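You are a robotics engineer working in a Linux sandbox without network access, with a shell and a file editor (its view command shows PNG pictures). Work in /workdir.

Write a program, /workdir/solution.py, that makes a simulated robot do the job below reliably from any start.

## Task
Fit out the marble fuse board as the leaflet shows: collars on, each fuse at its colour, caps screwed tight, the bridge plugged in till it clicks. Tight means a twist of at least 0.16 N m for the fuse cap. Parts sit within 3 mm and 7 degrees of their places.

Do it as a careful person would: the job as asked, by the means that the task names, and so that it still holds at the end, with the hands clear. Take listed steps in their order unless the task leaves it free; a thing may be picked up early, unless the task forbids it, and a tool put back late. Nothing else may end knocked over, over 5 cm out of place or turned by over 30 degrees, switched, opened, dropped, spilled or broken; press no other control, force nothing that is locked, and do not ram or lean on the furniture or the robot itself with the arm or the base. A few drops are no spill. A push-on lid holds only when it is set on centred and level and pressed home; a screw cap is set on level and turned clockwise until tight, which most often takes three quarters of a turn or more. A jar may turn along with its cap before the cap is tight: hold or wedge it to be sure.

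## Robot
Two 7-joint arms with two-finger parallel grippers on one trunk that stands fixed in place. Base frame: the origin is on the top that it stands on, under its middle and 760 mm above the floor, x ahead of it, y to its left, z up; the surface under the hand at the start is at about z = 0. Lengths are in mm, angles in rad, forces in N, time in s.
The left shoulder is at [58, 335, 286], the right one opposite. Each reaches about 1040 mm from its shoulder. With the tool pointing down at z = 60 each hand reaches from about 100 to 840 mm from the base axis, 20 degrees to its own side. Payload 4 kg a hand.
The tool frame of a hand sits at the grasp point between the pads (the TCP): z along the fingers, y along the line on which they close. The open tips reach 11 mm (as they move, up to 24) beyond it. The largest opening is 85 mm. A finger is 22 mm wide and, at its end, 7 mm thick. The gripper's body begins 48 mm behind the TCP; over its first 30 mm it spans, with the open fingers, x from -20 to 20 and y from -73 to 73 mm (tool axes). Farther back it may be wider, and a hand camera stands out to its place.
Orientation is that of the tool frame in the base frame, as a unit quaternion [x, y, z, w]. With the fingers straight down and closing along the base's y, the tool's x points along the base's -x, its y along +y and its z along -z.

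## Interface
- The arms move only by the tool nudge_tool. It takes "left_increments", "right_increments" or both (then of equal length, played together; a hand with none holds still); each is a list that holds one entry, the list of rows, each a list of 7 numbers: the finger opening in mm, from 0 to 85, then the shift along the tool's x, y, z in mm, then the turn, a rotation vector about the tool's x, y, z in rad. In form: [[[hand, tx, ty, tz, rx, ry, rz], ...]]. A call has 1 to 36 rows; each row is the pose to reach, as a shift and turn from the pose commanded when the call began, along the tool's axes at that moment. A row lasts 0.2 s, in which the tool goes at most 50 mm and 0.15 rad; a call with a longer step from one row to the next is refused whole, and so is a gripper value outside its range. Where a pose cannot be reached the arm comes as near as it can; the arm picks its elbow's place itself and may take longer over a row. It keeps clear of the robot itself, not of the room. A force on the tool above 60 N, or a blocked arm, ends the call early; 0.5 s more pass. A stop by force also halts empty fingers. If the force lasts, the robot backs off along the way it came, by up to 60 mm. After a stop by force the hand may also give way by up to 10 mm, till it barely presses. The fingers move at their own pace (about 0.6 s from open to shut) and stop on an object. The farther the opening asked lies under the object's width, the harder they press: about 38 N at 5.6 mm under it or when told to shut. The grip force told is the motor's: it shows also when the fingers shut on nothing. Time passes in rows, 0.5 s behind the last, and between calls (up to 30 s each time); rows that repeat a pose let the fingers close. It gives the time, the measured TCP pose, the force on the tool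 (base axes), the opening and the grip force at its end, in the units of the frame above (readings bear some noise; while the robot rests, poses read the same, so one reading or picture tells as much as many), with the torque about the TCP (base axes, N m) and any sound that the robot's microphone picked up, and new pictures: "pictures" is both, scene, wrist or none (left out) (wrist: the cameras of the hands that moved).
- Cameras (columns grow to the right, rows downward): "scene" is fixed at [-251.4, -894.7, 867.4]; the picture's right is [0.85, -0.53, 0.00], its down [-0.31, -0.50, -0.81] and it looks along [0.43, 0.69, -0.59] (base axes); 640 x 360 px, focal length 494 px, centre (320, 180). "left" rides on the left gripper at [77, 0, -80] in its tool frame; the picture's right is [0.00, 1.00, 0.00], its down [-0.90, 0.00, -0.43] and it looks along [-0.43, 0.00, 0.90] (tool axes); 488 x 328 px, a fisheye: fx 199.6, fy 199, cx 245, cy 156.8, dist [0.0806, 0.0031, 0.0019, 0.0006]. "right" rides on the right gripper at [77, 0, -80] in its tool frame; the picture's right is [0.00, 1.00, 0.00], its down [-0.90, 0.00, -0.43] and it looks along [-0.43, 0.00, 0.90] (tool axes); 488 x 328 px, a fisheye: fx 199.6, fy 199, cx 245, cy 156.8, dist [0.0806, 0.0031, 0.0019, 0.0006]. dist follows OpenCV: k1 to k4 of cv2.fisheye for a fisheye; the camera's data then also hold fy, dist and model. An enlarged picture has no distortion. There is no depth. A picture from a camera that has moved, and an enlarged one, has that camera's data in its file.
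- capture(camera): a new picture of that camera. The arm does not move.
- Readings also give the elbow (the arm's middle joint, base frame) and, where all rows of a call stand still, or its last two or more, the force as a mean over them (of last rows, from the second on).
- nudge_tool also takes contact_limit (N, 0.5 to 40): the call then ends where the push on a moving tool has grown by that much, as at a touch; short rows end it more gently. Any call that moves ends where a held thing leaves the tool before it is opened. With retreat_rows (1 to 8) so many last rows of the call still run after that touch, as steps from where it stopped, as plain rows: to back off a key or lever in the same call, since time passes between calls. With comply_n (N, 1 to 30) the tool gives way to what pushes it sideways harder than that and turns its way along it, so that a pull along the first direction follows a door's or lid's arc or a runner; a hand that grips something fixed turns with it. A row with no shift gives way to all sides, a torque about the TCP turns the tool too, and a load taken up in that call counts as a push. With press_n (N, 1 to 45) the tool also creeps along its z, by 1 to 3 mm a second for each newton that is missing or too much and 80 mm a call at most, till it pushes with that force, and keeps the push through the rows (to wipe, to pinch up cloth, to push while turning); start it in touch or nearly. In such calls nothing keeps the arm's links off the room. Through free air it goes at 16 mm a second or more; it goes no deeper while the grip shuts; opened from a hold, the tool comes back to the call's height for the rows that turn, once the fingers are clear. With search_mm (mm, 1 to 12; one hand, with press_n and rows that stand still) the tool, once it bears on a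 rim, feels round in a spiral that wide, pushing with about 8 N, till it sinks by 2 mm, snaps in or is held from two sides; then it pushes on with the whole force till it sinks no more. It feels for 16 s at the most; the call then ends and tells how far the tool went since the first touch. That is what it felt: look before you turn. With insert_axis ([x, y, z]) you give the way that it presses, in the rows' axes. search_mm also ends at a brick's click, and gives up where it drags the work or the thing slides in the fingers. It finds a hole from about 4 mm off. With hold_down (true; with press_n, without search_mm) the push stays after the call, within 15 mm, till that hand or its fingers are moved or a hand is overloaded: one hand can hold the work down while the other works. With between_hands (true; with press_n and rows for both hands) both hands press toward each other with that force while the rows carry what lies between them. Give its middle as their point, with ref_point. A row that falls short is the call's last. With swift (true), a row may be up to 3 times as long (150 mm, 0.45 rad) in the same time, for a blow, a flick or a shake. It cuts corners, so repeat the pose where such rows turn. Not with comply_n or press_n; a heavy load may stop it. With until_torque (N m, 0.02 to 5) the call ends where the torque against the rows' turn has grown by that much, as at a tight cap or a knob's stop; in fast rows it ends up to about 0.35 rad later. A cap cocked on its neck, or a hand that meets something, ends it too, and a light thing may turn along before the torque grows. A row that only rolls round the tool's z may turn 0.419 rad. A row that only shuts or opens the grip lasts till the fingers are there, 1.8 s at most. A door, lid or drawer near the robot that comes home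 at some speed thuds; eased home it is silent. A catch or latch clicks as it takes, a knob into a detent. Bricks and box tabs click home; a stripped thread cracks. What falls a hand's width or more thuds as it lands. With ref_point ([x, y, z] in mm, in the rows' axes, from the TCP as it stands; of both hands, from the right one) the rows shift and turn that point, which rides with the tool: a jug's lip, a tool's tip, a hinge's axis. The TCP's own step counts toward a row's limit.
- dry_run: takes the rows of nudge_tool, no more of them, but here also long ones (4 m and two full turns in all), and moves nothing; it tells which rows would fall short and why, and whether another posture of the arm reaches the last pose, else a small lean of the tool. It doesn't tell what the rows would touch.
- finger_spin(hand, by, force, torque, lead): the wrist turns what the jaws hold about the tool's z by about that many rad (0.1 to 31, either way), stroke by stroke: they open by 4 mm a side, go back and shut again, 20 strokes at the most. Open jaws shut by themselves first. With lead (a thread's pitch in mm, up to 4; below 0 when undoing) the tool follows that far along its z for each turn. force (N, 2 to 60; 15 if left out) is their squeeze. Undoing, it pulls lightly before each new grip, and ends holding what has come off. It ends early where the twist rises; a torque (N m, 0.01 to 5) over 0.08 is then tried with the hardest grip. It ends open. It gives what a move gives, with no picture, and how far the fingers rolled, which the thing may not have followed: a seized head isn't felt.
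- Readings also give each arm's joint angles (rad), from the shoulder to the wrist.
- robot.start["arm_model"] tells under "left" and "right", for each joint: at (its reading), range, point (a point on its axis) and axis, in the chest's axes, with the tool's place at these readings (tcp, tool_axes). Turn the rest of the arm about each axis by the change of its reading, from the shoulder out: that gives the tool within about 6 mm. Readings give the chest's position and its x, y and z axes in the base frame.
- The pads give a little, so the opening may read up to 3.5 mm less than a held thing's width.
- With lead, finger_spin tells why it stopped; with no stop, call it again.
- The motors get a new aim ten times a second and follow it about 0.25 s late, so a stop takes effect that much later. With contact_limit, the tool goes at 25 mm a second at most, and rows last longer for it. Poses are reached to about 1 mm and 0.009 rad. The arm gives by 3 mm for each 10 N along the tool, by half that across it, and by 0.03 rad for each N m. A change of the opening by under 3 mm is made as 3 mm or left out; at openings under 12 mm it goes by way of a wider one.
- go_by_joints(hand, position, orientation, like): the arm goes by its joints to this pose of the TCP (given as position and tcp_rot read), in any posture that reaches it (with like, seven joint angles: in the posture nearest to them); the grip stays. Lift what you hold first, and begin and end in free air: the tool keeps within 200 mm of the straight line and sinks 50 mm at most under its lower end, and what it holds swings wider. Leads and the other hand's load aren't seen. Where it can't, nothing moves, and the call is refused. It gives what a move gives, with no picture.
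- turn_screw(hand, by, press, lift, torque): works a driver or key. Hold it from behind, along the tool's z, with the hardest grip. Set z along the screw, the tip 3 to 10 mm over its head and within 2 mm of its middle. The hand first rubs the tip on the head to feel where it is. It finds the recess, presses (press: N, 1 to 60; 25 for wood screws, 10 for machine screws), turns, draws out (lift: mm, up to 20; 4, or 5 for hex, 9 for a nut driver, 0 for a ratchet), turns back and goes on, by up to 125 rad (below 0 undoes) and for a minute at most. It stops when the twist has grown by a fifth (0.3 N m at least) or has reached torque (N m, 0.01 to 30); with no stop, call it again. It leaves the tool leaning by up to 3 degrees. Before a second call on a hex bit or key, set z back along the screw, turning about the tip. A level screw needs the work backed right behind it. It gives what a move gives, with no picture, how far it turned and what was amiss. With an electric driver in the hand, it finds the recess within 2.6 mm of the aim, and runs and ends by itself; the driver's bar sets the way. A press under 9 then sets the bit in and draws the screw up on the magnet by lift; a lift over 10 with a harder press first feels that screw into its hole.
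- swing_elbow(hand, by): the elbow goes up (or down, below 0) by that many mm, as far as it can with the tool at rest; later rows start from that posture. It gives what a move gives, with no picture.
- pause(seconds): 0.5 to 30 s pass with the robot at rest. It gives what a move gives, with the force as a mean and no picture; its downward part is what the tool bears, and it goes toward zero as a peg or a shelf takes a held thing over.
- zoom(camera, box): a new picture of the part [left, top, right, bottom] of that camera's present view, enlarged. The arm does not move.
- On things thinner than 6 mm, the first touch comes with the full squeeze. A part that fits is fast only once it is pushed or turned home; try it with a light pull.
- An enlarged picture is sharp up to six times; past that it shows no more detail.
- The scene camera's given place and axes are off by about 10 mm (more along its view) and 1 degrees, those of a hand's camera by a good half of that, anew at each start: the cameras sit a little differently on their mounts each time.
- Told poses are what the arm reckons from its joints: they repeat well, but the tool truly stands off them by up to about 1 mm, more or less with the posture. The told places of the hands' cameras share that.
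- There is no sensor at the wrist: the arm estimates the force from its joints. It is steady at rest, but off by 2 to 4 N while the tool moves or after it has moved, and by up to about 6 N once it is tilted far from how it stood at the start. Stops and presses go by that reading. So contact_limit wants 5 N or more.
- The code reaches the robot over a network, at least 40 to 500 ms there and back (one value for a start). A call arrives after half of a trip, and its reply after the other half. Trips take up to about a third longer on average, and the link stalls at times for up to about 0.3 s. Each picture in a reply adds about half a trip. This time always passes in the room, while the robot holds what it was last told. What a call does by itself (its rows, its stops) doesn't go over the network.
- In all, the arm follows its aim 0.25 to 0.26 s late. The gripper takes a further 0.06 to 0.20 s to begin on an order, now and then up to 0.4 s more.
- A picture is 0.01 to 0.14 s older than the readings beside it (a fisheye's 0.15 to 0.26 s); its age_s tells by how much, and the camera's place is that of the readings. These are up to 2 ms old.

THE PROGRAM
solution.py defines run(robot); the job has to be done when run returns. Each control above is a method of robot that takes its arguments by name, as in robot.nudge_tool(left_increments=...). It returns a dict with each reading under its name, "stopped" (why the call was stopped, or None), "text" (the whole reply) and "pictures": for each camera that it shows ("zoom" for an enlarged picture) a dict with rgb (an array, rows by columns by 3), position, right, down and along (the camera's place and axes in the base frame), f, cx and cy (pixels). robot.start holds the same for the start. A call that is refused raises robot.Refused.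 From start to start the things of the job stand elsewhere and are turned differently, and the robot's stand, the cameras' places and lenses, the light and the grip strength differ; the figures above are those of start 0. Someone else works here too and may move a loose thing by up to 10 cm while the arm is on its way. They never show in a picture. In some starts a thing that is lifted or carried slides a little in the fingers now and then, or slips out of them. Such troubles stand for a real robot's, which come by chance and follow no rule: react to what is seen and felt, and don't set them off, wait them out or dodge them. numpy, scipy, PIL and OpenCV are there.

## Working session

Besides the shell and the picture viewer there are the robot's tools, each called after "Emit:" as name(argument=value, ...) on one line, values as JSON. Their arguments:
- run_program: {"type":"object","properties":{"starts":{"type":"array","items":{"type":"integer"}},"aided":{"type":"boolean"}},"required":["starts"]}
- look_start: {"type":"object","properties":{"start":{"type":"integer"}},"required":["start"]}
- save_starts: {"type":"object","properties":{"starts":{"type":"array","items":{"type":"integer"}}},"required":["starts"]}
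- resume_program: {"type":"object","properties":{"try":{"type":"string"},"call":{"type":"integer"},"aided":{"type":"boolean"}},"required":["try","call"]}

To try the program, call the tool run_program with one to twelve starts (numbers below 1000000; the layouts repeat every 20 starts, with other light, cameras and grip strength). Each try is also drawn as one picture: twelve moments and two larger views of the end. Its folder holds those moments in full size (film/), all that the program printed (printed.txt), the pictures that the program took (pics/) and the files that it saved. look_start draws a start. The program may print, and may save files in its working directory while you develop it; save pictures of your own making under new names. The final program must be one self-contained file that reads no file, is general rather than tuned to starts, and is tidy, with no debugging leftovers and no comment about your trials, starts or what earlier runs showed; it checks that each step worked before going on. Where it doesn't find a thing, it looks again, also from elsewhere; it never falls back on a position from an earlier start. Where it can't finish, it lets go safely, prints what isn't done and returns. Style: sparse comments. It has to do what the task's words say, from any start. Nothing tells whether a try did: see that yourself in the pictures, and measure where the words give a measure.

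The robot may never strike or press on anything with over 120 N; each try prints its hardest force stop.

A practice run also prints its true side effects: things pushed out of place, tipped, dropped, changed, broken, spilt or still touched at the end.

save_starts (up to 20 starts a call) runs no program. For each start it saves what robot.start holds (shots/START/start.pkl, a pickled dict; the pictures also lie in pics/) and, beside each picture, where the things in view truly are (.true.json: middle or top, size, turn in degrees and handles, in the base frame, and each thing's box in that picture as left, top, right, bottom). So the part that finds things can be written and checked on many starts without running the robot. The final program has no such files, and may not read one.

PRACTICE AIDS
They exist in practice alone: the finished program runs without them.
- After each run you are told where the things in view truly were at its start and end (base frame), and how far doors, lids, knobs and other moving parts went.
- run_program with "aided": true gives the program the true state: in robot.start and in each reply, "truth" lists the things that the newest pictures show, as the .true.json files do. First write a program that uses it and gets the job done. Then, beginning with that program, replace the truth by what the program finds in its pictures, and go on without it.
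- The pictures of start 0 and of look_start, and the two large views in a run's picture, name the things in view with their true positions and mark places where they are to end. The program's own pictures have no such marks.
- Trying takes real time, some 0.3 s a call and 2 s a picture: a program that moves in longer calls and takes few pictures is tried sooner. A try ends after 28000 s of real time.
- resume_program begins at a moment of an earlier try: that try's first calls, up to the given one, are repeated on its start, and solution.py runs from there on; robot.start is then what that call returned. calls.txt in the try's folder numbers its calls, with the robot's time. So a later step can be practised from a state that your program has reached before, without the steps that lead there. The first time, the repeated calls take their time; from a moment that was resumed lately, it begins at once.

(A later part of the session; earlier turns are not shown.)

View /workdir/runs/002_start2/pics/000_scene.png

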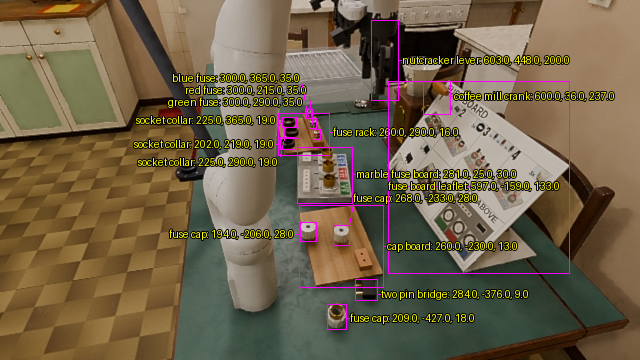

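View /workdir/pics/sc1.png

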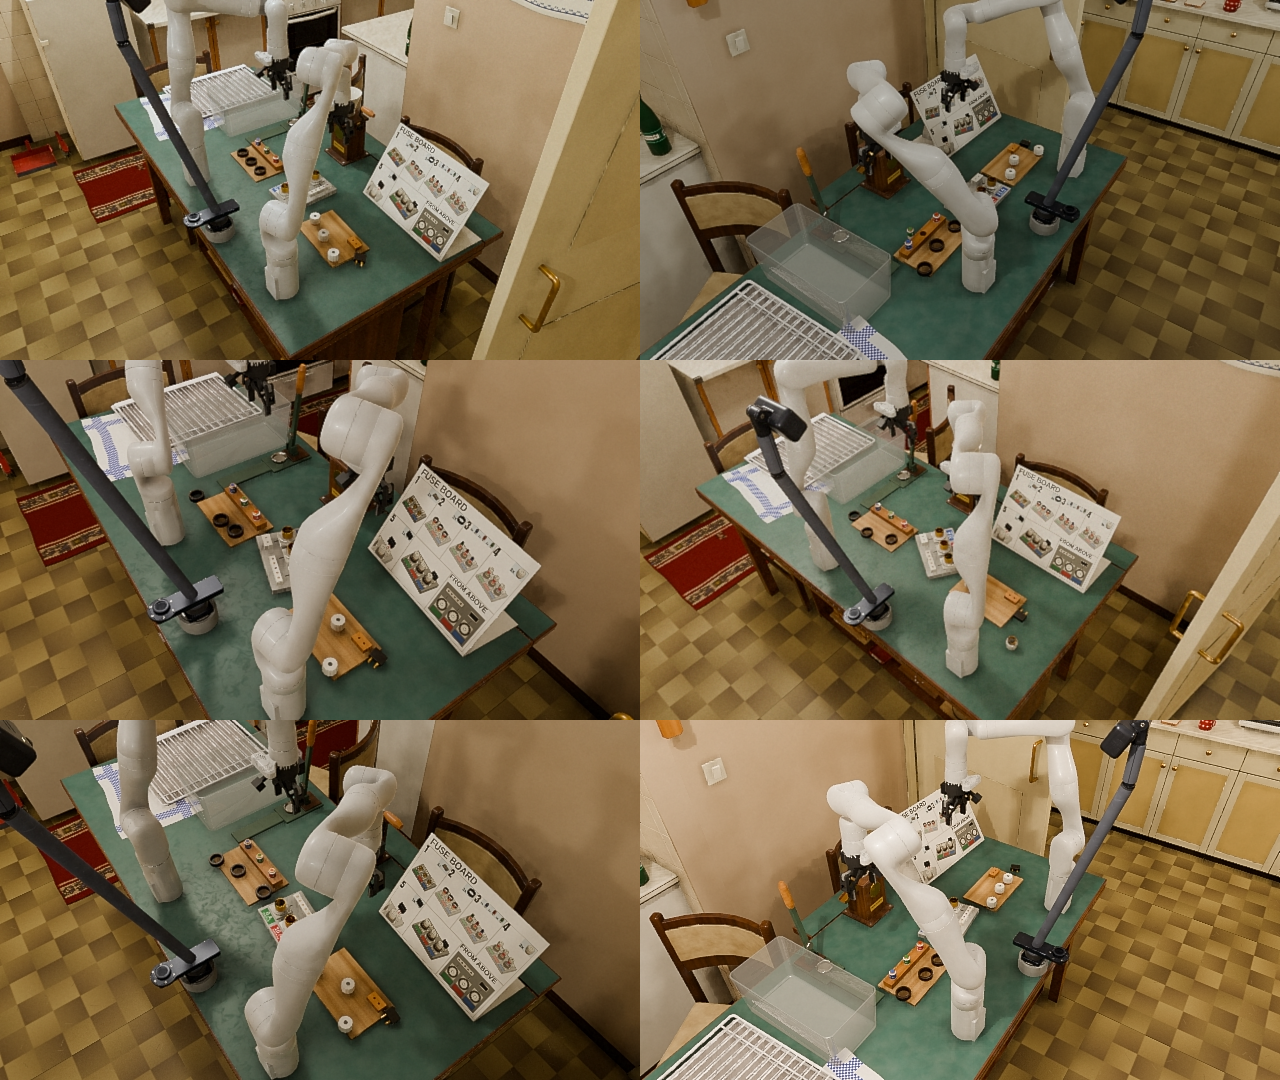

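```bash
cd /workdir; mkdir -p dev; cat > dev/lib0.py <<'E'
import numpy as np, cv2, pickle, time
from scipy.spatial.transform import Rotation as Rot

def down(yaw=0.0):
    return Rot.from_euler('z', yaw).as_matrix() @ np.diag([-1., 1., -1.])

class Rig:
    def __init__(s, robot):
        s.r = robot; s.last = robot.start; s.grip = {'left': 85., 'right': 85.}
        s.n = 0
    def pose(s, h):
        return np.array(s.last[h + '_position'], float), Rot.from_quat(s.last[h + '_tcp_rot']).as_matrix()
    def nudge(s, **k):
        s.last = s.r.nudge_tool(**k)
        return s.last
    def move(s, h, p, R=None, grip=None, step=40., astep=0.14, hold=1, **k):
        while True:
            p0, R0 = s.pose(h)
            if R is None: R = R0
            if grip is not None: s.grip[h] = grip
            d = R0.T @ (np.array(p, float) - p0); w = Rot.from_matrix(R0.T @ R).as_rotvec()
            n = max(1, int(np.ceil(max(np.linalg.norm(d) / step, np.linalg.norm(w) / astep))))
            m = min(n, 36 - hold)
            rows = [[s.grip[h], *(d * (i + 1) / n), *(w * (i + 1) / n)] for i in range(m)]
            if m == n: rows += [rows[-1]] * hold
            rows = [[float(x) for x in r] for r in rows]
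            s.nudge(**{h + '_increments': [rows]}, **k)
            if m == n or s.last['stopped']: return s.last
    def save(s, name, rep):
        with open(name + '.pkl', 'wb') as f: pickle.dump({k: v for k, v in rep.items()}, f)
E
cat dev/lib0.py > solution.py; cat >> solution.py <<'E'

def run(robot):
    g = Rig(robot)
    T = {}
    for t in robot.start['truth'] if isinstance(robot.start['truth'], list) else []:
        print(t)
    print(type(robot.start['truth']))
    r = robot.zoom(camera='scene', box=[380, 70, 580, 280]); print(r['text'], {k:(v if k!='rgb' else v.shape) for k,v in r['pictures']['zoom'].items()})
    # leaflet
    R = down(np.pi) @ Rot.from_euler('y', 0.0).as_matrix()
    g.move('right', [330, -160, 330], down(0) @ Rot.from_euler('y', -0.35).as_matrix(), pictures='wrist')
    print(g.last['text'])
    for box in ([120,60,370,260],[150,80,250,160],[240,80,340,160],[150,150,250,230],[240,150,340,230]):
        r = robot.zoom(camera='right', box=box); print(r['text'], {k:(v if k!='rgb' else v.shape) for k,v in r['pictures']['zoom'].items()})
    g.move('right', [330, 25, 200], down(0), pictures='wrist')
    print(g.last['text'])
    r = robot.zoom(camera='right', box=[140,10,350,160]); print(r['text'], {k:(v if k!='rgb' else v.shape) for k,v in r['pictures']['zoom'].items()})
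    g.move('right', [310, -330, 200], down(0), pictures='wrist')
    r = robot.zoom(camera='right', box=[140,10,350,160])
    g.move('left', [330, 290, 200], down(0), pictures='wrist')
    r = robot.zoom(camera='left', box=[140,10,350,160])
    print(r.keys())
E
```

```text
(no output)
```

Emit:
run_program(starts=[2], aided=true)

```text
start 2: the program ran to its end; ended at 14 s after 13 calls; force stops 0; side effects: none; picture: runs/003_start2/film.png
truly, at the start (base frame, mm): marble fuse board middle [281.0, 25.0, 30.0], turned 80.0 degrees; socket collar middle [225.0, 365.0, 19.0], turned -90.0 degrees; green fuse middle [300.0, 290.0, 35.0], turned -90.0 degrees; socket collar middle [225.0, 290.0, 19.0], turned -90.0 degrees; red fuse middle [300.0, 215.0, 35.0], turned -90.0 degrees; socket collar middle [202.0, 219.0, 19.0], turned 12.0 degrees; blue fuse middle [300.0, 365.0, 35.0], turned -90.0 degrees; two pin bridge middle [284.0, -376.0, 9.0], turned 78.0 degrees; fuse cap middle [194.0, -206.0, 28.0], turned 162.0 degrees; fuse cap middle [268.0, -233.0, 28.0], turned 36.0 degrees; fuse cap middle [209.0, -427.0, 18.0], turned -50.0 degrees; coffee mill crank middle [600.0, 36.0, 237.0], turned to 0.0 degrees (shut 0.0, open 360.0); nutcracker lever middle [603.0, 448.0, 200.0], turned to 100.0 degrees (shut 0.0, open 100.0); fuse rack middle [260.0, 290.0, 16.0], turned -90.0 degrees; fuse board leaflet middle [597.0, -159.0, 133.0], turned -87.0 degrees; cap board middle [260.0, -230.0, 13.0], turned -90.0 degrees
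truly, at the end (base frame, mm): marble fuse board middle [281.0, 25.0, 30.0], turned 80.0 degrees; socket collar middle [225.0, 365.0, 19.0], turned -90.0 degrees; green fuse middle [300.0, 290.0, 35.0], turned -90.0 degrees; socket collar middle [225.0, 290.0, 19.0], turned -90.0 degrees; red fuse middle [300.0, 215.0, 35.0], turned -90.0 degrees; socket collar middle [202.0, 219.0, 19.0], turned 12.0 degrees; blue fuse middle [300.0, 365.0, 35.0], turned -90.0 degrees; two pin bridge middle [284.0, -376.0, 9.0], turned 78.0 degrees; fuse cap middle [194.0, -206.0, 28.0], turned 162.0 degrees; fuse cap middle [268.0, -233.0, 28.0], turned 36.0 degrees; fuse cap middle [209.0, -427.0, 18.0], turned -50.0 degrees; fuse rack middle [260.0, 290.0, 16.0], turned -90.0 degrees; cap board middle [260.0, -230.0, 13.0], turned -90.0 degrees; nutcracker middle [463.0, 448.0, 29.0], turned -90.0 degrees; nutcracker lever middle [603.0, 448.0, 200.0], turned to 100.0 degrees (shut 0.0, open 100.0); fuse board leaflet middle [597.0, -159.0, 133.0], turned -87.0 degrees
truly, parts that move: coffee mill crank turns from 0 (shut) to 360 (open) degrees: 0 at the start, 0 to 0 on the way, 0 at the end; nutcracker lever turns from 0 (shut) to 100 (open) degrees: 100 at the start, 100 to 100 on the way, 100 at the end
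88, -0.0009,  0.7152]), 'along': array([ 0.7152,  0.0053, -0.6988]), 'f': 323.8, 'cx': 243.8, 'cy': 236.6, 'age_s': 0.204, 'rgb': (488, 488, 3)}
4.43 times; it has an f, cx and cy of its own {'position': array([ 231.7, -160.8,  376.9]), 'right': array([-0.0031,  1.    ,  0.0043]), 'down': array([ 0.6992, -0.0009,  0.7149]), 'along': array([ 0.7149,  0.0052, -0.6992]), 'f': 884.0, 'cx': 464.9, 'cy': 424.8, 'age_s': 0.192, 'rgb': (488, 488, 3)}
4.43 times; it has an f, cx and cy of its own {'position': array([ 231.9, -160.9,  377. ]), 'right': array([-0.0029,  1.    ,  0.0044]), 'down': array([ 0.6994, -0.0011,  0.7147]), 'along': array([ 0.7147,  0.0052, -0.6994]), 'f': 884.0, 'cx': 22.8, 'cy': 424.8, 'age_s': 0.207, 'rgb': (488, 488, 3)}
4.44 times; it has an f, cx and cy of its own {'position': array([ 231.9, -160.9,  377. ]), 'right': array([-0.0029,  1.    ,  0.0044]), 'down': array([ 0.6993, -0.0011,  0.7148]), 'along': array([ 0.7148,  0.0052, -0.6993]), 'f': 886.8, 'cx': 464.8, 'cy': 80.3, 'age_s': 0.206, 'rgb': (488, 488, 3)}
4.44 times; it has an f, cx and cy of its own {'position': array([ 231.9, -160.9,  377. ]), 'right': array([-0.0029,  1.    ,  0.0045]), 'down': array([ 0.6993, -0.0011,  0.7149]), 'along': array([ 0.7149,  0.0053, -0.6993]), 'f': 886.8, 'cx': 22.8, 'cy': 80.3, 'age_s': 0.205, 'rgb': (488, 488, 3)}
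t: 6.4
left_position: [385.9, 249.5, 334.2]
left_tcp_rot: [0.0, 1.0, 0.0, 0.001]
left_force: [0.6, 0.5, -0.5]
left_torque: [-0.07, 0.07, -0.02]
left_width: 85.2
left_gripper_force: 0.0
left_joint angles: [-0.831, 0.583, -1.733, 1.677, 0.576, 1.569, 2.208]
left_elbow: [203.0, 505.8, 640.0]
right_position: [330.2, 25.1, 199.5]
right_tcp_rot: [0.001, 1.0, -0.001, -0.002]
right_force: [1.2, -0.2, 0.1]
right_torque: [-0.01, 0.2, 0.15]
right_width: 85.2
right_gripper_force: 0.0
right_joint angles: [0.606, 0.476, -0.456, 1.658, 0.23, 1.065, 2.011]
right_elbow: [220.0, -225.9, 661.0]
right joints allow a turn about the tool's z of: [6.283, -1.92]
chest position: [0.0, 0.2, 285.9]
chest axes: [[1.0, 0.0, 0.0], [0.0, 1.0, 0.0], [0.0, 0.0, 1.0]]
1.84 times; it has an f, cx and cy of its own {'position': array([255.2,  24.5, 278.6]), 'right': array([0.0016, 1.    , 0.0011]), 'down': array([ 0.9031, -0.0019,  0.4293]), 'along': array([ 4.293e-01,  4.000e-04, -9.031e-01]), 'f': 366.5, 'cx': 243.8, 'cy': 411.8, 'age_s': 0.208, 'rgb': (488, 488, 3)}
dict_keys(['stopped', 'text', '1.84 times; it has an f, cx and cy of its own', 'truth', 'pictures'])
```

```bash
cd /workdir; ls runs/003_start2 runs/003_start2/*; cat runs/003_start2/calls.txt; head -c 3000 runs/003_start2/printed.txt; cd runs/003_start2/pics; cat *zoom*.json | head -c 1500
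```

```text
runs/003_start2/calls.txt
runs/003_start2/film.png
runs/003_start2/printed.txt
runs/003_start2/solution.py

runs/003_start2:
calls.txt
film
film.png
pics
printed.txt
solution.py

runs/003_start2/film:
00_0s.png
01_0s.png
02_6s.png
03_6s.png
04_6s.png
05_6s.png
06_11s.png
07_11s.png
08_11s.png
09_11s.png
10_14s.png
11_14s.png

runs/003_start2/pics:
000_left.json
000_left.png
000_right.json
000_right.png
000_scene.json
000_scene.png
001_zoom.json
001_zoom.png
002_right.json
002_right.png
003_zoom.json
003_zoom.png
004_zoom.json
004_zoom.png
005_zoom.json
005_zoom.png
006_zoom.json
006_zoom.png
007_zoom.json
007_zoom.png
008_right.json
008_right.png
010_zoom.json
010_zoom.png
011_right.json
011_right.png
012_zoom.json
012_zoom.png
014_left.json
014_left.png
015_zoom.json
015_zoom.png
1 0.2 s zoom
2 1.9 s nudge_tool
3 2.3 s zoom
4 2.7 s zoom
5 3.1 s zoom
6 3.5 s zoom
7 3.9 s zoom
8 6.4 s nudge_tool
9 6.8 s zoom
10 11.1 s nudge_tool
11 11.5 s zoom
12 13.4 s nudge_tool
13 13.8 s zoom
{'name': 'marble fuse board', 'centre': [281.0, 25.0, 30.0], 'size': [214.0, 150.0, 60.0], 'yaw': 80.0, 'tilt': 0, 'foot_top_z': [0.0, 60.0]}
{'name': 'socket collar', 'centre': [225.0, 365.0, 19.0], 'size': [50.0, 50.0, 18.0], 'yaw': -90.0, 'tilt': 0, 'foot_top_z': [10.0, 28.0]}
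{'name': 'green fuse', 'centre': [300.0, 290.0, 35.0], 'size': [22.0, 22.0, 50.0], 'yaw': -90.0, 'tilt': 0, 'foot_top_z': [10.0, 60.0]}
{'name': 'socket collar', 'centre': [225.0, 290.0, 19.0], 'size': [50.0, 50.0, 18.0], 'yaw': -90.0, 'tilt': 0, 'foot_top_z': [10.0, 28.0]}
{'name': 'red fuse', 'centre': [300.0, 215.0, 35.0], 'size': [22.0, 22.0, 50.0], 'yaw': -90.0, 'tilt': 0, 'foot_top_z': [10.0, 60.0]}
{'name': 'socket collar', 'centre': [202.0, 219.0, 19.0], 'size': [50.0, 50.0, 18.0], 'yaw': 12.0, 'tilt': 0, 'foot_top_z': [10.0, 28.0]}
{'name': 'blue fuse', 'centre': [300.0, 365.0, 35.0], 'size': [22.0, 22.0, 50.0], 'yaw': -90.0, 'tilt': 0, 'foot_top_z': [10.0, 60.0]}
{'name': 'two pin bridge', 'centre': [284.0, -376.0, 9.0], 'size': [40.0, 18.0, 42.0], 'yaw': 78.0, 'tilt': 90, 'foot_top_z': [0.0, 18.0]}
{'name': 'fuse cap', 'centre': [194.0, -206.0, 28.0], 'size': [38.0, 38.0, 36.0], 'yaw': 162.0, 'tilt': 0, 'foot_top_z': [10.0, 46.0]}
{'name': 'fuse cap', 'centre': [268.0, -233.0, 28.0], 'size': [38.0, 38.0, 36.0], 'yaw': 36.0, 'tilt': 0, 'foot_top_z': [10.0, 46.0]}
{'name': 'fuse cap', 'centre': [209.0, -427.0, 18.0], 'size': [38.0, 38.0, 36.0], 'yaw': -50.0, 'tilt': 180, 'foot_top_z': [0.0, 36.0]}
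{'name': 'coffee mill crank', 'centre': [600.0, 36.0, 237.0], 'handles': [[600.0, 18.0, 260.0]], 'moves': 'turns', 'axis': [0.0, 1.0, 0.0], 'pivot': [600.0, 68.0, 170.0], 'now': 0.0, 'shut_open': [0.0, 360.0]}
{'name': 'nutcracker lever', 'centre': [603.0, 448.0, 200.0], 'handles': [[619.0, 448.0, 296.0]], 'moves': 'turns', 'axis': [0.0, 1.0, 0.0], 'pivot': [575.0, 448.0, 45.0], 'now': 100.0, 'shut_open': [0.0, 100.0]}
{'name': 'fuse rack', 'centre': [260.0, 290.0, 16.0], 'size': [230.0, 150.0, 32.0], 'yaw': -90.0, 'tilt': 0, 'foot_top_z': [0.0, 32.0]}
{'name': 'fuse board leaflet', 'centre': [597.0, -159.0, 133.0], 'size': [420.0, 193.0, 265.0], 'yaw': -87.0, 'tilt': 0, 'foot_top_z': [0.0, 265.0]}
{'name': 'cap board', 'centre': [260.0, -230.0, 13.0], 'size': [230.0, 150.0, 26.0], 'yaw': -90.0, 'tilt': 0, 'foot_top_z': [0.0, 26.0]}
<class 'list'>
1.71 times; it has an f, cx and cy of its own {'position': array([ 105.2, -783.6,  637.6]), 'right': array([ 0.9782, -0.2077,  0.    ]), 'down': array([-0.1264, -0.5954, -0.7934]), 'along': array([ 0.1648,  0.7762, -0.6086]), 'f': 615.2, 'cx': 91.4, 'cy': 188.6, 'age_s': 0.038, 'rgb': (360, 640, 3)}
t: 1.9
left_position: [385.9, 249.2, 334.1]
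left_tcp_rot: [0.001, 1.0, 0.0, 0.001]
left_force: [0.3, 0.3, -0.5]
left_torque: [-0.03, 0.01, -0.01]
left_width: 85.2
left_gripper_force: 0.0
left_joint angles: [-0.829, 0.583, -1.733, 1.677, 0.576, 1.569, 2.208]
left_elbow: [204.2, 505.9, 640.0]
right_position: [329.8, -160.4, 329.6]
r{"position": [105.2, -783.6, 637.6], "right": [0.9782, -0.2077, 0.0], "down": [-0.1264, -0.5954, -0.7934], "along": [0.1648, 0.7762, -0.6086], "f": 615.2, "cx": 91.4, "cy": 188.6, "age_s": 0.038}{"position": [231.6, -160.8, 376.9], "right": [-0.0031, 1.0, 0.0044], "down": [0.6988, -0.0009, 0.7152], "along": [0.7152, 0.0053, -0.6988], "f": 323.8, "cx": 243.8, "cy": 236.6, "age_s": 0.204}{"position": [231.7, -160.8, 376.9], "right": [-0.0031, 1.0, 0.0043], "down": [0.6992, -0.0009, 0.7149], "along": [0.7149, 0.0052, -0.6992], "f": 884.0, "cx": 464.9, "cy": 424.8, "age_s": 0.192}{"position": [231.9, -160.9, 377.0], "right": [-0.0029, 1.0, 0.0044], "down": [0.6994, -0.0011, 0.7147], "along": [0.7147, 0.0052, -0.6994], "f": 884.0, "cx": 22.8, "cy": 424.8, "age_s": 0.207}{"position": [231.9, -160.9, 377.0], "right": [-0.0029, 1.0, 0.0044], "down": [0.6993, -0.0011, 0.7148], "along": [0.7148, 0.0052, -0.6993], "f": 886.8, "cx": 464.8, "cy": 80.3, "age_s": 0.206}{"position": [231.9, -160.9, 377.0], "right": [-0.0029, 1.0, 0.0045], "down": [0.6993, -0.0011, 0.7149], "along": [0.7149, 0.0053, -0.6993], "f": 886.8, "cx": 22.8, "cy": 80.3, "age_s": 0.205}{"position": [255.2, 24.5, 278.6], "right": [0.0016, 1.0, 0.0011], "down": [0.9031, -0.0019, 0.4293], "along": [0.4293, 0.0004, -0.9031], "f": 366.5, "cx": 243.8, "cy": 411.8, "age_s": 0.208}{"position": [234.5, -330.3, 280.4], "right": [0.0015, 1.0, 0.0014], "down": [0.9026, -0.0019, 0.4304], "along": [0.4304, 0.0007, -0.9026], "f": 366
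```

```bash
cd /workdir; cat > dev/mont.py <<'E'
import cv2,sys,numpy as np
# usage: mont.py out cols scale rot180 files...
out=sys.argv[1]; cols=int(sys.argv[2]); sc=float(sys.argv[3]); rot=int(sys.argv[4])
ims=[cv2.imread(f) for f in sys.argv[5:]]
ims=[cv2.resize(i,None,fx=sc,fy=sc,interpolation=cv2.INTER_CUBIC if sc>1 else cv2.INTER_AREA) for i in ims]
if rot: ims=[i[::-1,::-1] for i in ims]
H=max(i.shape[0] for i in ims); W=max(i.shape[1] for i in ims)
rows=(len(ims)+cols-1)//cols
M=np.zeros((rows*H,cols*W,3),np.uint8)
for k,i in enumerate(ims):
    i=i.copy(); cv2.putText(i,'/'.join(sys.argv[5+k].split('/')[-3::2])[-28:-4],(3,12),0,0.4,(0,255,255),1)
    M[k//cols*H:k//cols*H+i.shape[0],k%cols*W:k%cols*W+i.shape[1]]=i
cv2.imwrite(out,M)
E
cd runs/003_start2/pics; python3 ../../../dev/mont.py /workdir/pics/m.png 2 1.4 1 007_zoom.png 006_zoom.png 005_zoom.png 004_zoom.png;  python3 ../../../dev/mont.py /workdir/pics/m2.png 3 1 0 008_right.png 011_right.png 014_left.png 010_zoom.png 012_zoom.png 015_zoom.png; python3 ../../../dev/mont.py /workdir/pics/m3.png 1 2 1 003_zoom.png
```

```text
(no output)
```

View /workdir/pics/m3.png

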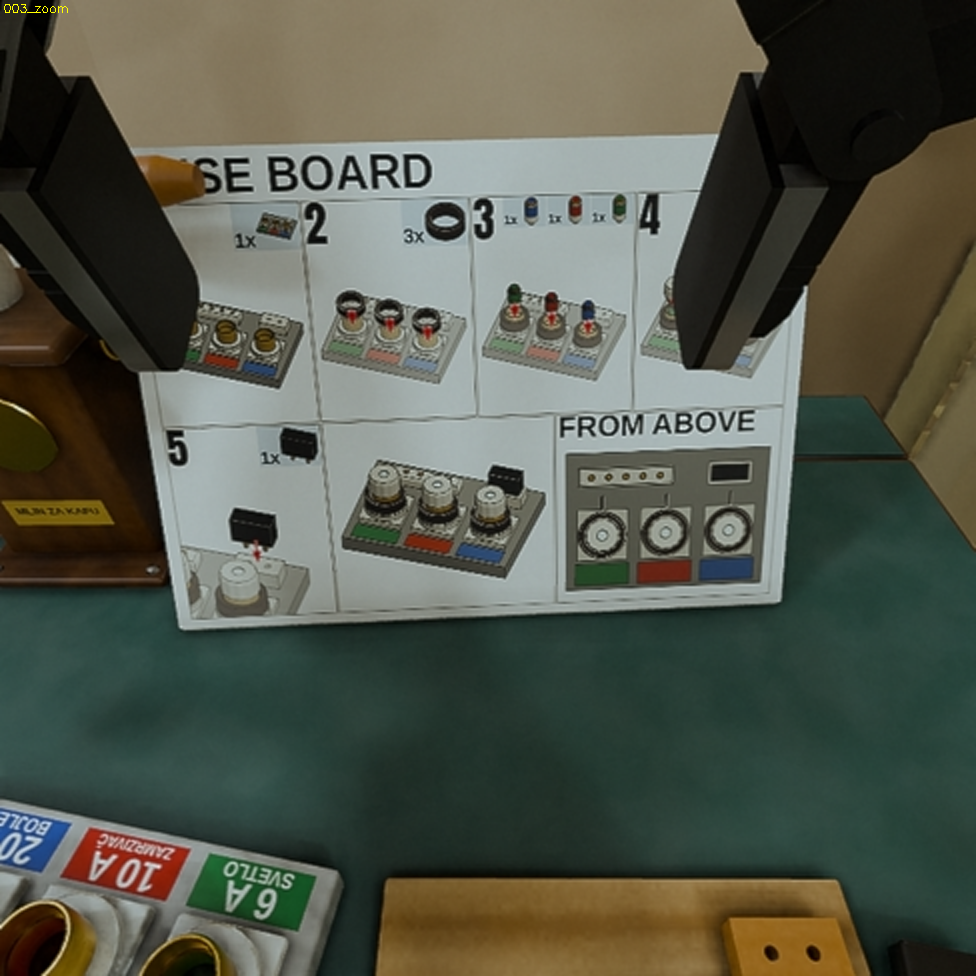

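View /workdir/pics/m2.png

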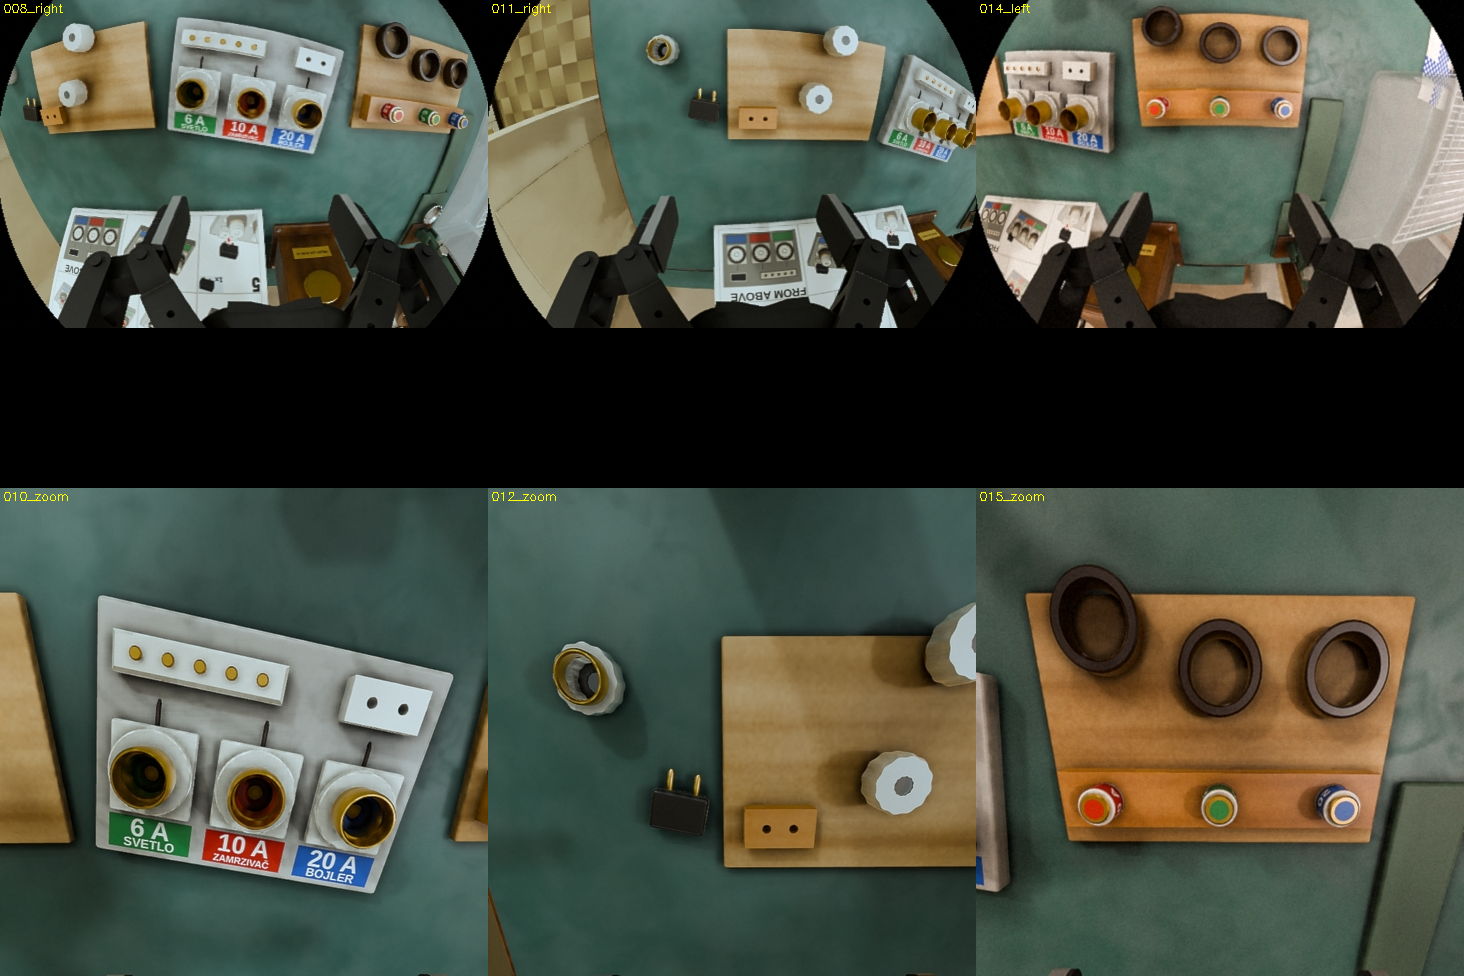

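```bash
cd /workdir; cat >> dev/lib0.py <<'E'

def project(cam, P):
    P = np.atleast_2d(P) - cam['position']
    x, y, z = P @ cam['right'], P @ cam['down'], P @ cam['along']
    if cam.get('model') == 'fisheye':
        r = np.hypot(x, y) + 1e-9; t = np.arctan2(r, z); k = cam['dist']
        d = t * (1 + k[0] * t**2 + k[1] * t**4 + k[2] * t**6 + k[3] * t**8) / r
        return np.stack([cam['f'] * d * x + cam['cx'], cam['fy'] * d * y + cam['cy']], 1)
    return np.stack([cam['f'] * x / z + cam['cx'], cam['f'] * y / z + cam['cy']], 1)

def mount(g, h):
    s = g.r.start; c = s['pictures'][h]
    p = np.array(s[h + '_position']); R = Rot.from_quat(s[h + '_tcp_rot']).as_matrix()
    return R.T @ (c['position'] - p), R.T @ np.stack([c['right'], c['down'], c['along']], 1)

def camnow(g, h):
    t, M = mount(g, h); p, R = g.pose(h); c = dict(g.r.start['pictures'][h]); A = R @ M
    c.update(position=p + R @ t, right=A[:, 0], down=A[:, 1], along=A[:, 2]); return c

def shot(g, h, P, half, name=None):
    c = camnow(g, h); P = np.array(P, float)
    u = project(c, P)[0]; w = max(20, c['f'] * half / np.linalg.norm(P - c['position']))
    box = [max(0, u[0] - w), max(0, u[1] - w), min(488, u[0] + w), min(328, u[1] + w)]
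    r = g.r.zoom(camera=h, box=[int(round(b)) for b in box])
    p, R = g.pose(h)
    r['pose'] = (p, R); r['hand'] = h; r['box'] = box; r['width'] = g.last[h + '_width']
    g.n += 1
    g.save('shot%03d' % g.n, r)
    return r

def view(g, h, P, dist, yaw, lean, aim=0.0):
    """Camera at dist from P; tool leaning by lean about its y; P lies aim rad above the picture's middle."""
    R = down(yaw) @ Rot.from_euler('y', lean).as_matrix()
    t, M = mount(g, h)
    d = R @ M @ np.array([0, -np.sin(aim), np.cos(aim)])
    p = np.array(P, float) - dist * d - R @ t
    r = g.move(h, p, R, hold=2)
    p1, R1 = g.pose(h)
    print('view', h, p.round(), 'err', (p1 - p).round(1), round(Rot.from_matrix(R.T @ R1).magnitude(), 3), r['stopped'], r[h + '_joint angles'])
E
cat dev/lib0.py > solution.py; cat >> solution.py <<'E'

def dry(g, h, p, R):
    p0, R0 = g.pose(h)
    d = R0.T @ (np.array(p, float) - p0); w = Rot.from_matrix(R0.T @ R).as_rotvec()
    r = g.r.dry_run(**{h + '_increments': [[[85.0] + [float(x) for x in (*d, *w)]]]})
    print('DRY', h, p, {k: v for k, v in r.items() if k not in ('truth',)})

def run(robot):
    g = Rig(robot)
    for lean in (0, 0.2, 0.4):
        dry(g, 'right', [194, -206, 35], down(0) @ Rot.from_euler('y', lean).as_matrix())
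        dry(g, 'right', [188, -328, 35], down(0) @ Rot.from_euler('y', lean).as_matrix())
        dry(g, 'left', [225, 290, 20], down(0) @ Rot.from_euler('y', lean).as_matrix())
    dry(g, 'left', [188, -328, 35], down(0))
    B = [281, 25, 40]
    g.move('left', [380, 380, 330])
    view(g, 'right', B, 230, 0, 0.44); shot(g, 'right', B, 125); shot(g, 'right', [295, 22, 40], 40); shot(g, 'right', [250, 100, 40], 40)
    view(g, 'right', B, 230, 0, -0.3); shot(g, 'right', B, 125); shot(g, 'right', [295, 22, 40], 45); shot(g, 'right', [250, 100, 40], 45)
    view(g, 'right', B, 260, 1.4, -0.5); shot(g, 'right', B, 110)
    view(g, 'right', B, 230, 1.4, 0.44); shot(g, 'right', B, 125)
    g.move('right', [350, -100, 250], down(0))
    C = [284, -376, 9]; U = [209, -427, 18]
    view(g, 'right', C, 200, 0, 0.44); shot(g, 'right', C, 35); shot(g, 'right', U, 35); shot(g, 'right', [268, -233, 28], 35)
    view(g, 'right', [268, -233, 28], 200, -1.2, -0.4); shot(g, 'right', [268, -233, 28], 35)
    view(g, 'right', C, 200, -1.4, -0.4); shot(g, 'right', C, 35); shot(g, 'right', U, 35)
    g.move('right', [350, -300, 250], down(0))
    F = [300, 290, 35]
    view(g, 'left', F, 200, 0, 0.44); shot(g, 'left', F, 30); shot(g, 'left', [225, 290, 19], 35)
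    view(g, 'left', F, 220, -1.4, -0.4); shot(g, 'left', [300, 365, 35], 35); shot(g, 'left', [225, 365, 19], 35)
E
```

```text
(no output)
```

Emit:
run_program(starts=[2], aided=true)

```text
start 2: the program ran to its end; ended at 45 s after 40 calls; force stops 0; side effects: crisper is still touched; picture: runs/004_start2/film.png
truly, at the start (base frame, mm): marble fuse board middle [281.0, 25.0, 30.0], turned 80.0 degrees; socket collar middle [225.0, 365.0, 19.0], turned -90.0 degrees; green fuse middle [300.0, 290.0, 35.0], turned -90.0 degrees; socket collar middle [225.0, 290.0, 19.0], turned -90.0 degrees; red fuse middle [300.0, 215.0, 35.0], turned -90.0 degrees; socket collar middle [202.0, 219.0, 19.0], turned 12.0 degrees; blue fuse middle [300.0, 365.0, 35.0], turned -90.0 degrees; two pin bridge middle [284.0, -376.0, 9.0], turned 78.0 degrees; fuse cap middle [194.0, -206.0, 28.0], turned 162.0 degrees; fuse cap middle [268.0, -233.0, 28.0], turned 36.0 degrees; fuse cap middle [209.0, -427.0, 18.0], turned -50.0 degrees; coffee mill crank middle [600.0, 36.0, 237.0], turned to 0.0 degrees (shut 0.0, open 360.0); nutcracker lever middle [603.0, 448.0, 200.0], turned to 100.0 degrees (shut 0.0, open 100.0); fuse rack middle [260.0, 290.0, 16.0], turned -90.0 degrees; fuse board leaflet middle [597.0, -159.0, 133.0], turned -87.0 degrees; cap board middle [260.0, -230.0, 13.0], turned -90.0 degrees
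truly, at the end (base frame, mm): marble fuse board middle [281.0, 25.0, 30.0], turned 80.0 degrees; socket collar middle [225.0, 365.0, 19.0], turned -90.0 degrees; green fuse middle [300.0, 290.0, 35.0], turned -90.0 degrees; socket collar middle [225.0, 290.0, 19.0], turned -90.0 degrees; red fuse middle [300.0, 215.0, 35.0], turned -90.0 degrees; socket collar middle [202.0, 219.0, 19.0], turned 12.0 degrees; blue fuse middle [300.0, 365.0, 35.0], turned -90.0 degrees; two pin bridge middle [284.0, -376.0, 9.0], turned 78.0 degrees; fuse cap middle [194.0, -206.0, 28.0], turned 162.0 degrees; fuse cap middle [268.0, -233.0, 28.0], turned 36.0 degrees; fuse cap middle [209.0, -427.0, 18.0], turned -50.0 degrees; fuse rack middle [260.0, 290.0, 16.0], turned -90.0 degrees; cap board middle [260.0, -230.0, 13.0], turned -90.0 degrees; nutcracker middle [463.0, 448.0, 29.0], turned -90.0 degrees; crisper box middle [425.0, 606.0, 85.0], turned -90.0 degrees; fuse board leaflet middle [597.0, -159.0, 133.0], turned -87.0 degrees
truly, parts that move: coffee mill crank turns from 0 (shut) to 360 (open) degrees: 0 at the start, 0 to 0 on the way, 0 at the end; nutcracker lever turns from 0 (shut) to 100 (open) degrees: 100 at the start, 100 to 100 on the way, 100 at the end
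om here; it does with the tool turned by [-0.175, 0.192, 0.035] rad about the base axes)', 'right hand would fall short': 'row 1 (row 1: joint 4 at its end (1 is at the shoulder); short by 70.0 mm and 0.035 rad; no clear posture reaches the last pose from here; it does with the tool turned by [-0.175, 0.192, 0.035] rad about the base axes)', 'pictures': {}}
DRY left [225, 290, 20] {'stopped': None, 'text': 'every row is in reach', 'every row is in reach': '', 'pictures': {}}
DRY right [194, -206, 35] {'stopped': None, 'text': 'every row is in reach', 'every row is in reach': '', 'pictures': {}}
DRY right [188, -328, 35] {'stopped': None, 'text': 'every row is in reach', 'every row is in reach': '', 'pictures': {}}
DRY left [225, 290, 20] {'stopped': None, 'text': 'every row is in reach', 'every row is in reach': '', 'pictures': {}}
DRY left [188, -328, 35] {'stopped': None, 'text': 'left hand would fall short: row 1 (row 1: the arm would meet the other arm; short by 382.0 mm and 0.0 rad; no clear posture reaches the last pose from here; it does with the tool turned by [-0.367, 0.367, 0.0] rad about the base axes)', 'left hand would fall short': 'row 1 (row 1: the arm would meet the other arm; short by 382.0 mm and 0.0 rad; no clear posture reaches the last pose from here; it does with the tool turned by [-0.367, 0.367, 0.0] rad about the base axes)', 'pictures': {}}
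view right [314.  25. 166.] err [-0.3  0.2 -0. ] 0.006 None [0.518, 0.702, -0.382, 1.47, -0.086, 1.3, 2.327]
view right [220.  25. 156.] err [0.1 0.1 0.6] 0.007 None [1.384, 0.356, 0.009, 2.025, 0.433, 0.754, 1.445]
view right [263. -80. 159.] err [ 0.3  0.  -0.5] 0.005 None [-0.546, 0.473, -1.389, 2.473, 0.782, 0.225, 3.081]
view right [287.  58. 166.] err [0.  0.6 0.1] 0.004 None [0.717, 0.942, -0.881, 1.243, 0.634, 1.696, 2.962]
view right [ 317. -376.  105.] err [ 1.2 -0.4 -0.3] 0.006 None [-0.525, 0.632, -0.581, 1.988, 0.356, 1.098, 2.869]
view right [ 250. -187.  117.] err [0.2 0.6 0.5] 0.003 None [1.166, 0.354, 0.148, 2.3, 0.386, 0.775, 0.606]
view right [ 276. -327.   98.] err [-0.7 -0.8 -0.8] 0.006 None [0.819, 0.34, 0.339, 2.519, 0.571, 0.506, 0.721]
view left [333. 289. 131.] err [-0.2  0.  -0.2] 0.004 None [-0.665, 1.014, -1.361, 1.911, 0.691, 1.44, 2.135]
view left [288. 354. 137.] err [2.3 2.  2.4] 0.05 stopped in row 13 (left hand): the arm was blocked (upper arm on something outside); the commanded pose is now the measured one [-1.094, 1.719, -2.424, 2.377, 1.005, 1.868, 3.082]
```

```bash
cd /workdir; ls runs/004_start2 runs/004_start2/pics | grep -v json | tr '\n' ' '; cut -c1-420 runs/004_start2/printed.txt | head -8; cd runs/004_start2/pics;  Z=($(ls *zoom.png)); python3 ../../../dev/mont.py /workdir/pics/m.png 3 1 0 ${Z[@]:0:8};  python3 ../../../dev/mont.py /workdir/pics/m2.png 4 0.8 0 ${Z[@]:8:10}
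```

```text
runs/004_start2: calls.txt film film.png pics printed.txt shot001.pkl shot002.pkl shot003.pkl shot004.pkl shot005.pkl shot006.pkl shot007.pkl shot008.pkl shot009.pkl shot010.pkl shot011.pkl shot012.pkl shot013.pkl shot014.pkl shot015.pkl shot016.pkl shot017.pkl shot018.pkl solution.py  runs/004_start2/pics: 000_left.png 000_right.png 000_scene.png 014_zoom.png 015_zoom.png 016_zoom.png 018_zoom.png 019_zoom.png 020_zoom.png 023_zoom.png 025_zoom.png 029_zoom.png 030_zoom.png 031_zoom.png 034_zoom.png 036_zoom.png 037_zoom.png 041_zoom.png 042_zoom.png 045_zoom.png 046_zoom.png DRY right [194, -206, 35] {'stopped': None, 'text': 'right hand would fall short: row 1 (row 1: joint 4 at its end (1 is at the shoulder); short by 57.0 mm and 0.0 rad; no clear posture reaches the last pose from here; it does with the tool turned by [-0.262, 0.0, 0.0] rad about the base axes)', 'right hand would fall short': 'row 1 (row 1: joint 4 at its end (1 is at the shoulder); short by 57.0 mm and 0.0 rad; no c
DRY right [188, -328, 35] {'stopped': None, 'text': 'right hand would fall short: row 1 (row 1: joint 4 at its end (1 is at the shoulder); short by 118.0 mm and 0.0 rad; no clear posture reaches the last pose from here; it does with the tool turned by [-0.367, 0.367, 0.0] rad about the base axes)', 'right hand would fall short': 'row 1 (row 1: joint 4 at its end (1 is at the shoulder); short by 118.0 mm and 0.0 rad; 
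DRY left [225, 290, 20] {'stopped': None, 'text': 'left hand would fall short: row 1 (row 1: joint 4 at its end (1 is at the shoulder); short by 76.0 mm and 0.0 rad; no clear posture reaches the last pose from here; it does with the tool turned by [0.0, 0.262, 0.0] rad about the base axes)', 'left hand would fall short': 'row 1 (row 1: joint 4 at its end (1 is at the shoulder); short by 76.0 mm and 0.0 rad; no clear 
DRY right [194, -206, 35] {'stopped': None, 'text': 'every row is in reach', 'every row is in reach': '', 'pictures': {}}
DRY right [188, -328, 35] {'stopped': None, 'text': 'right hand would fall short: row 1 (row 1: joint 4 at its end (1 is at the shoulder); short by 70.0 mm and 0.035 rad; no clear posture reaches the last pose from here; it does with the tool turned by [-0.175, 0.192, 0.035] rad about the base axes)', 'right hand would fall short': 'row 1 (row 1: joint 4 at its end (1 is at the shoulder); short by 70.0 mm and 0.035 r
DRY left [225, 290, 20] {'stopped': None, 'text': 'every row is in reach', 'every row is in reach': '', 'pictures': {}}
DRY right [194, -206, 35] {'stopped': None, 'text': 'every row is in reach', 'every row is in reach': '', 'pictures': {}}
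DRY right [188, -328, 35] {'stopped': None, 'text': 'every row is in reach', 'every row is in reach': '', 'pictures': {}}
```

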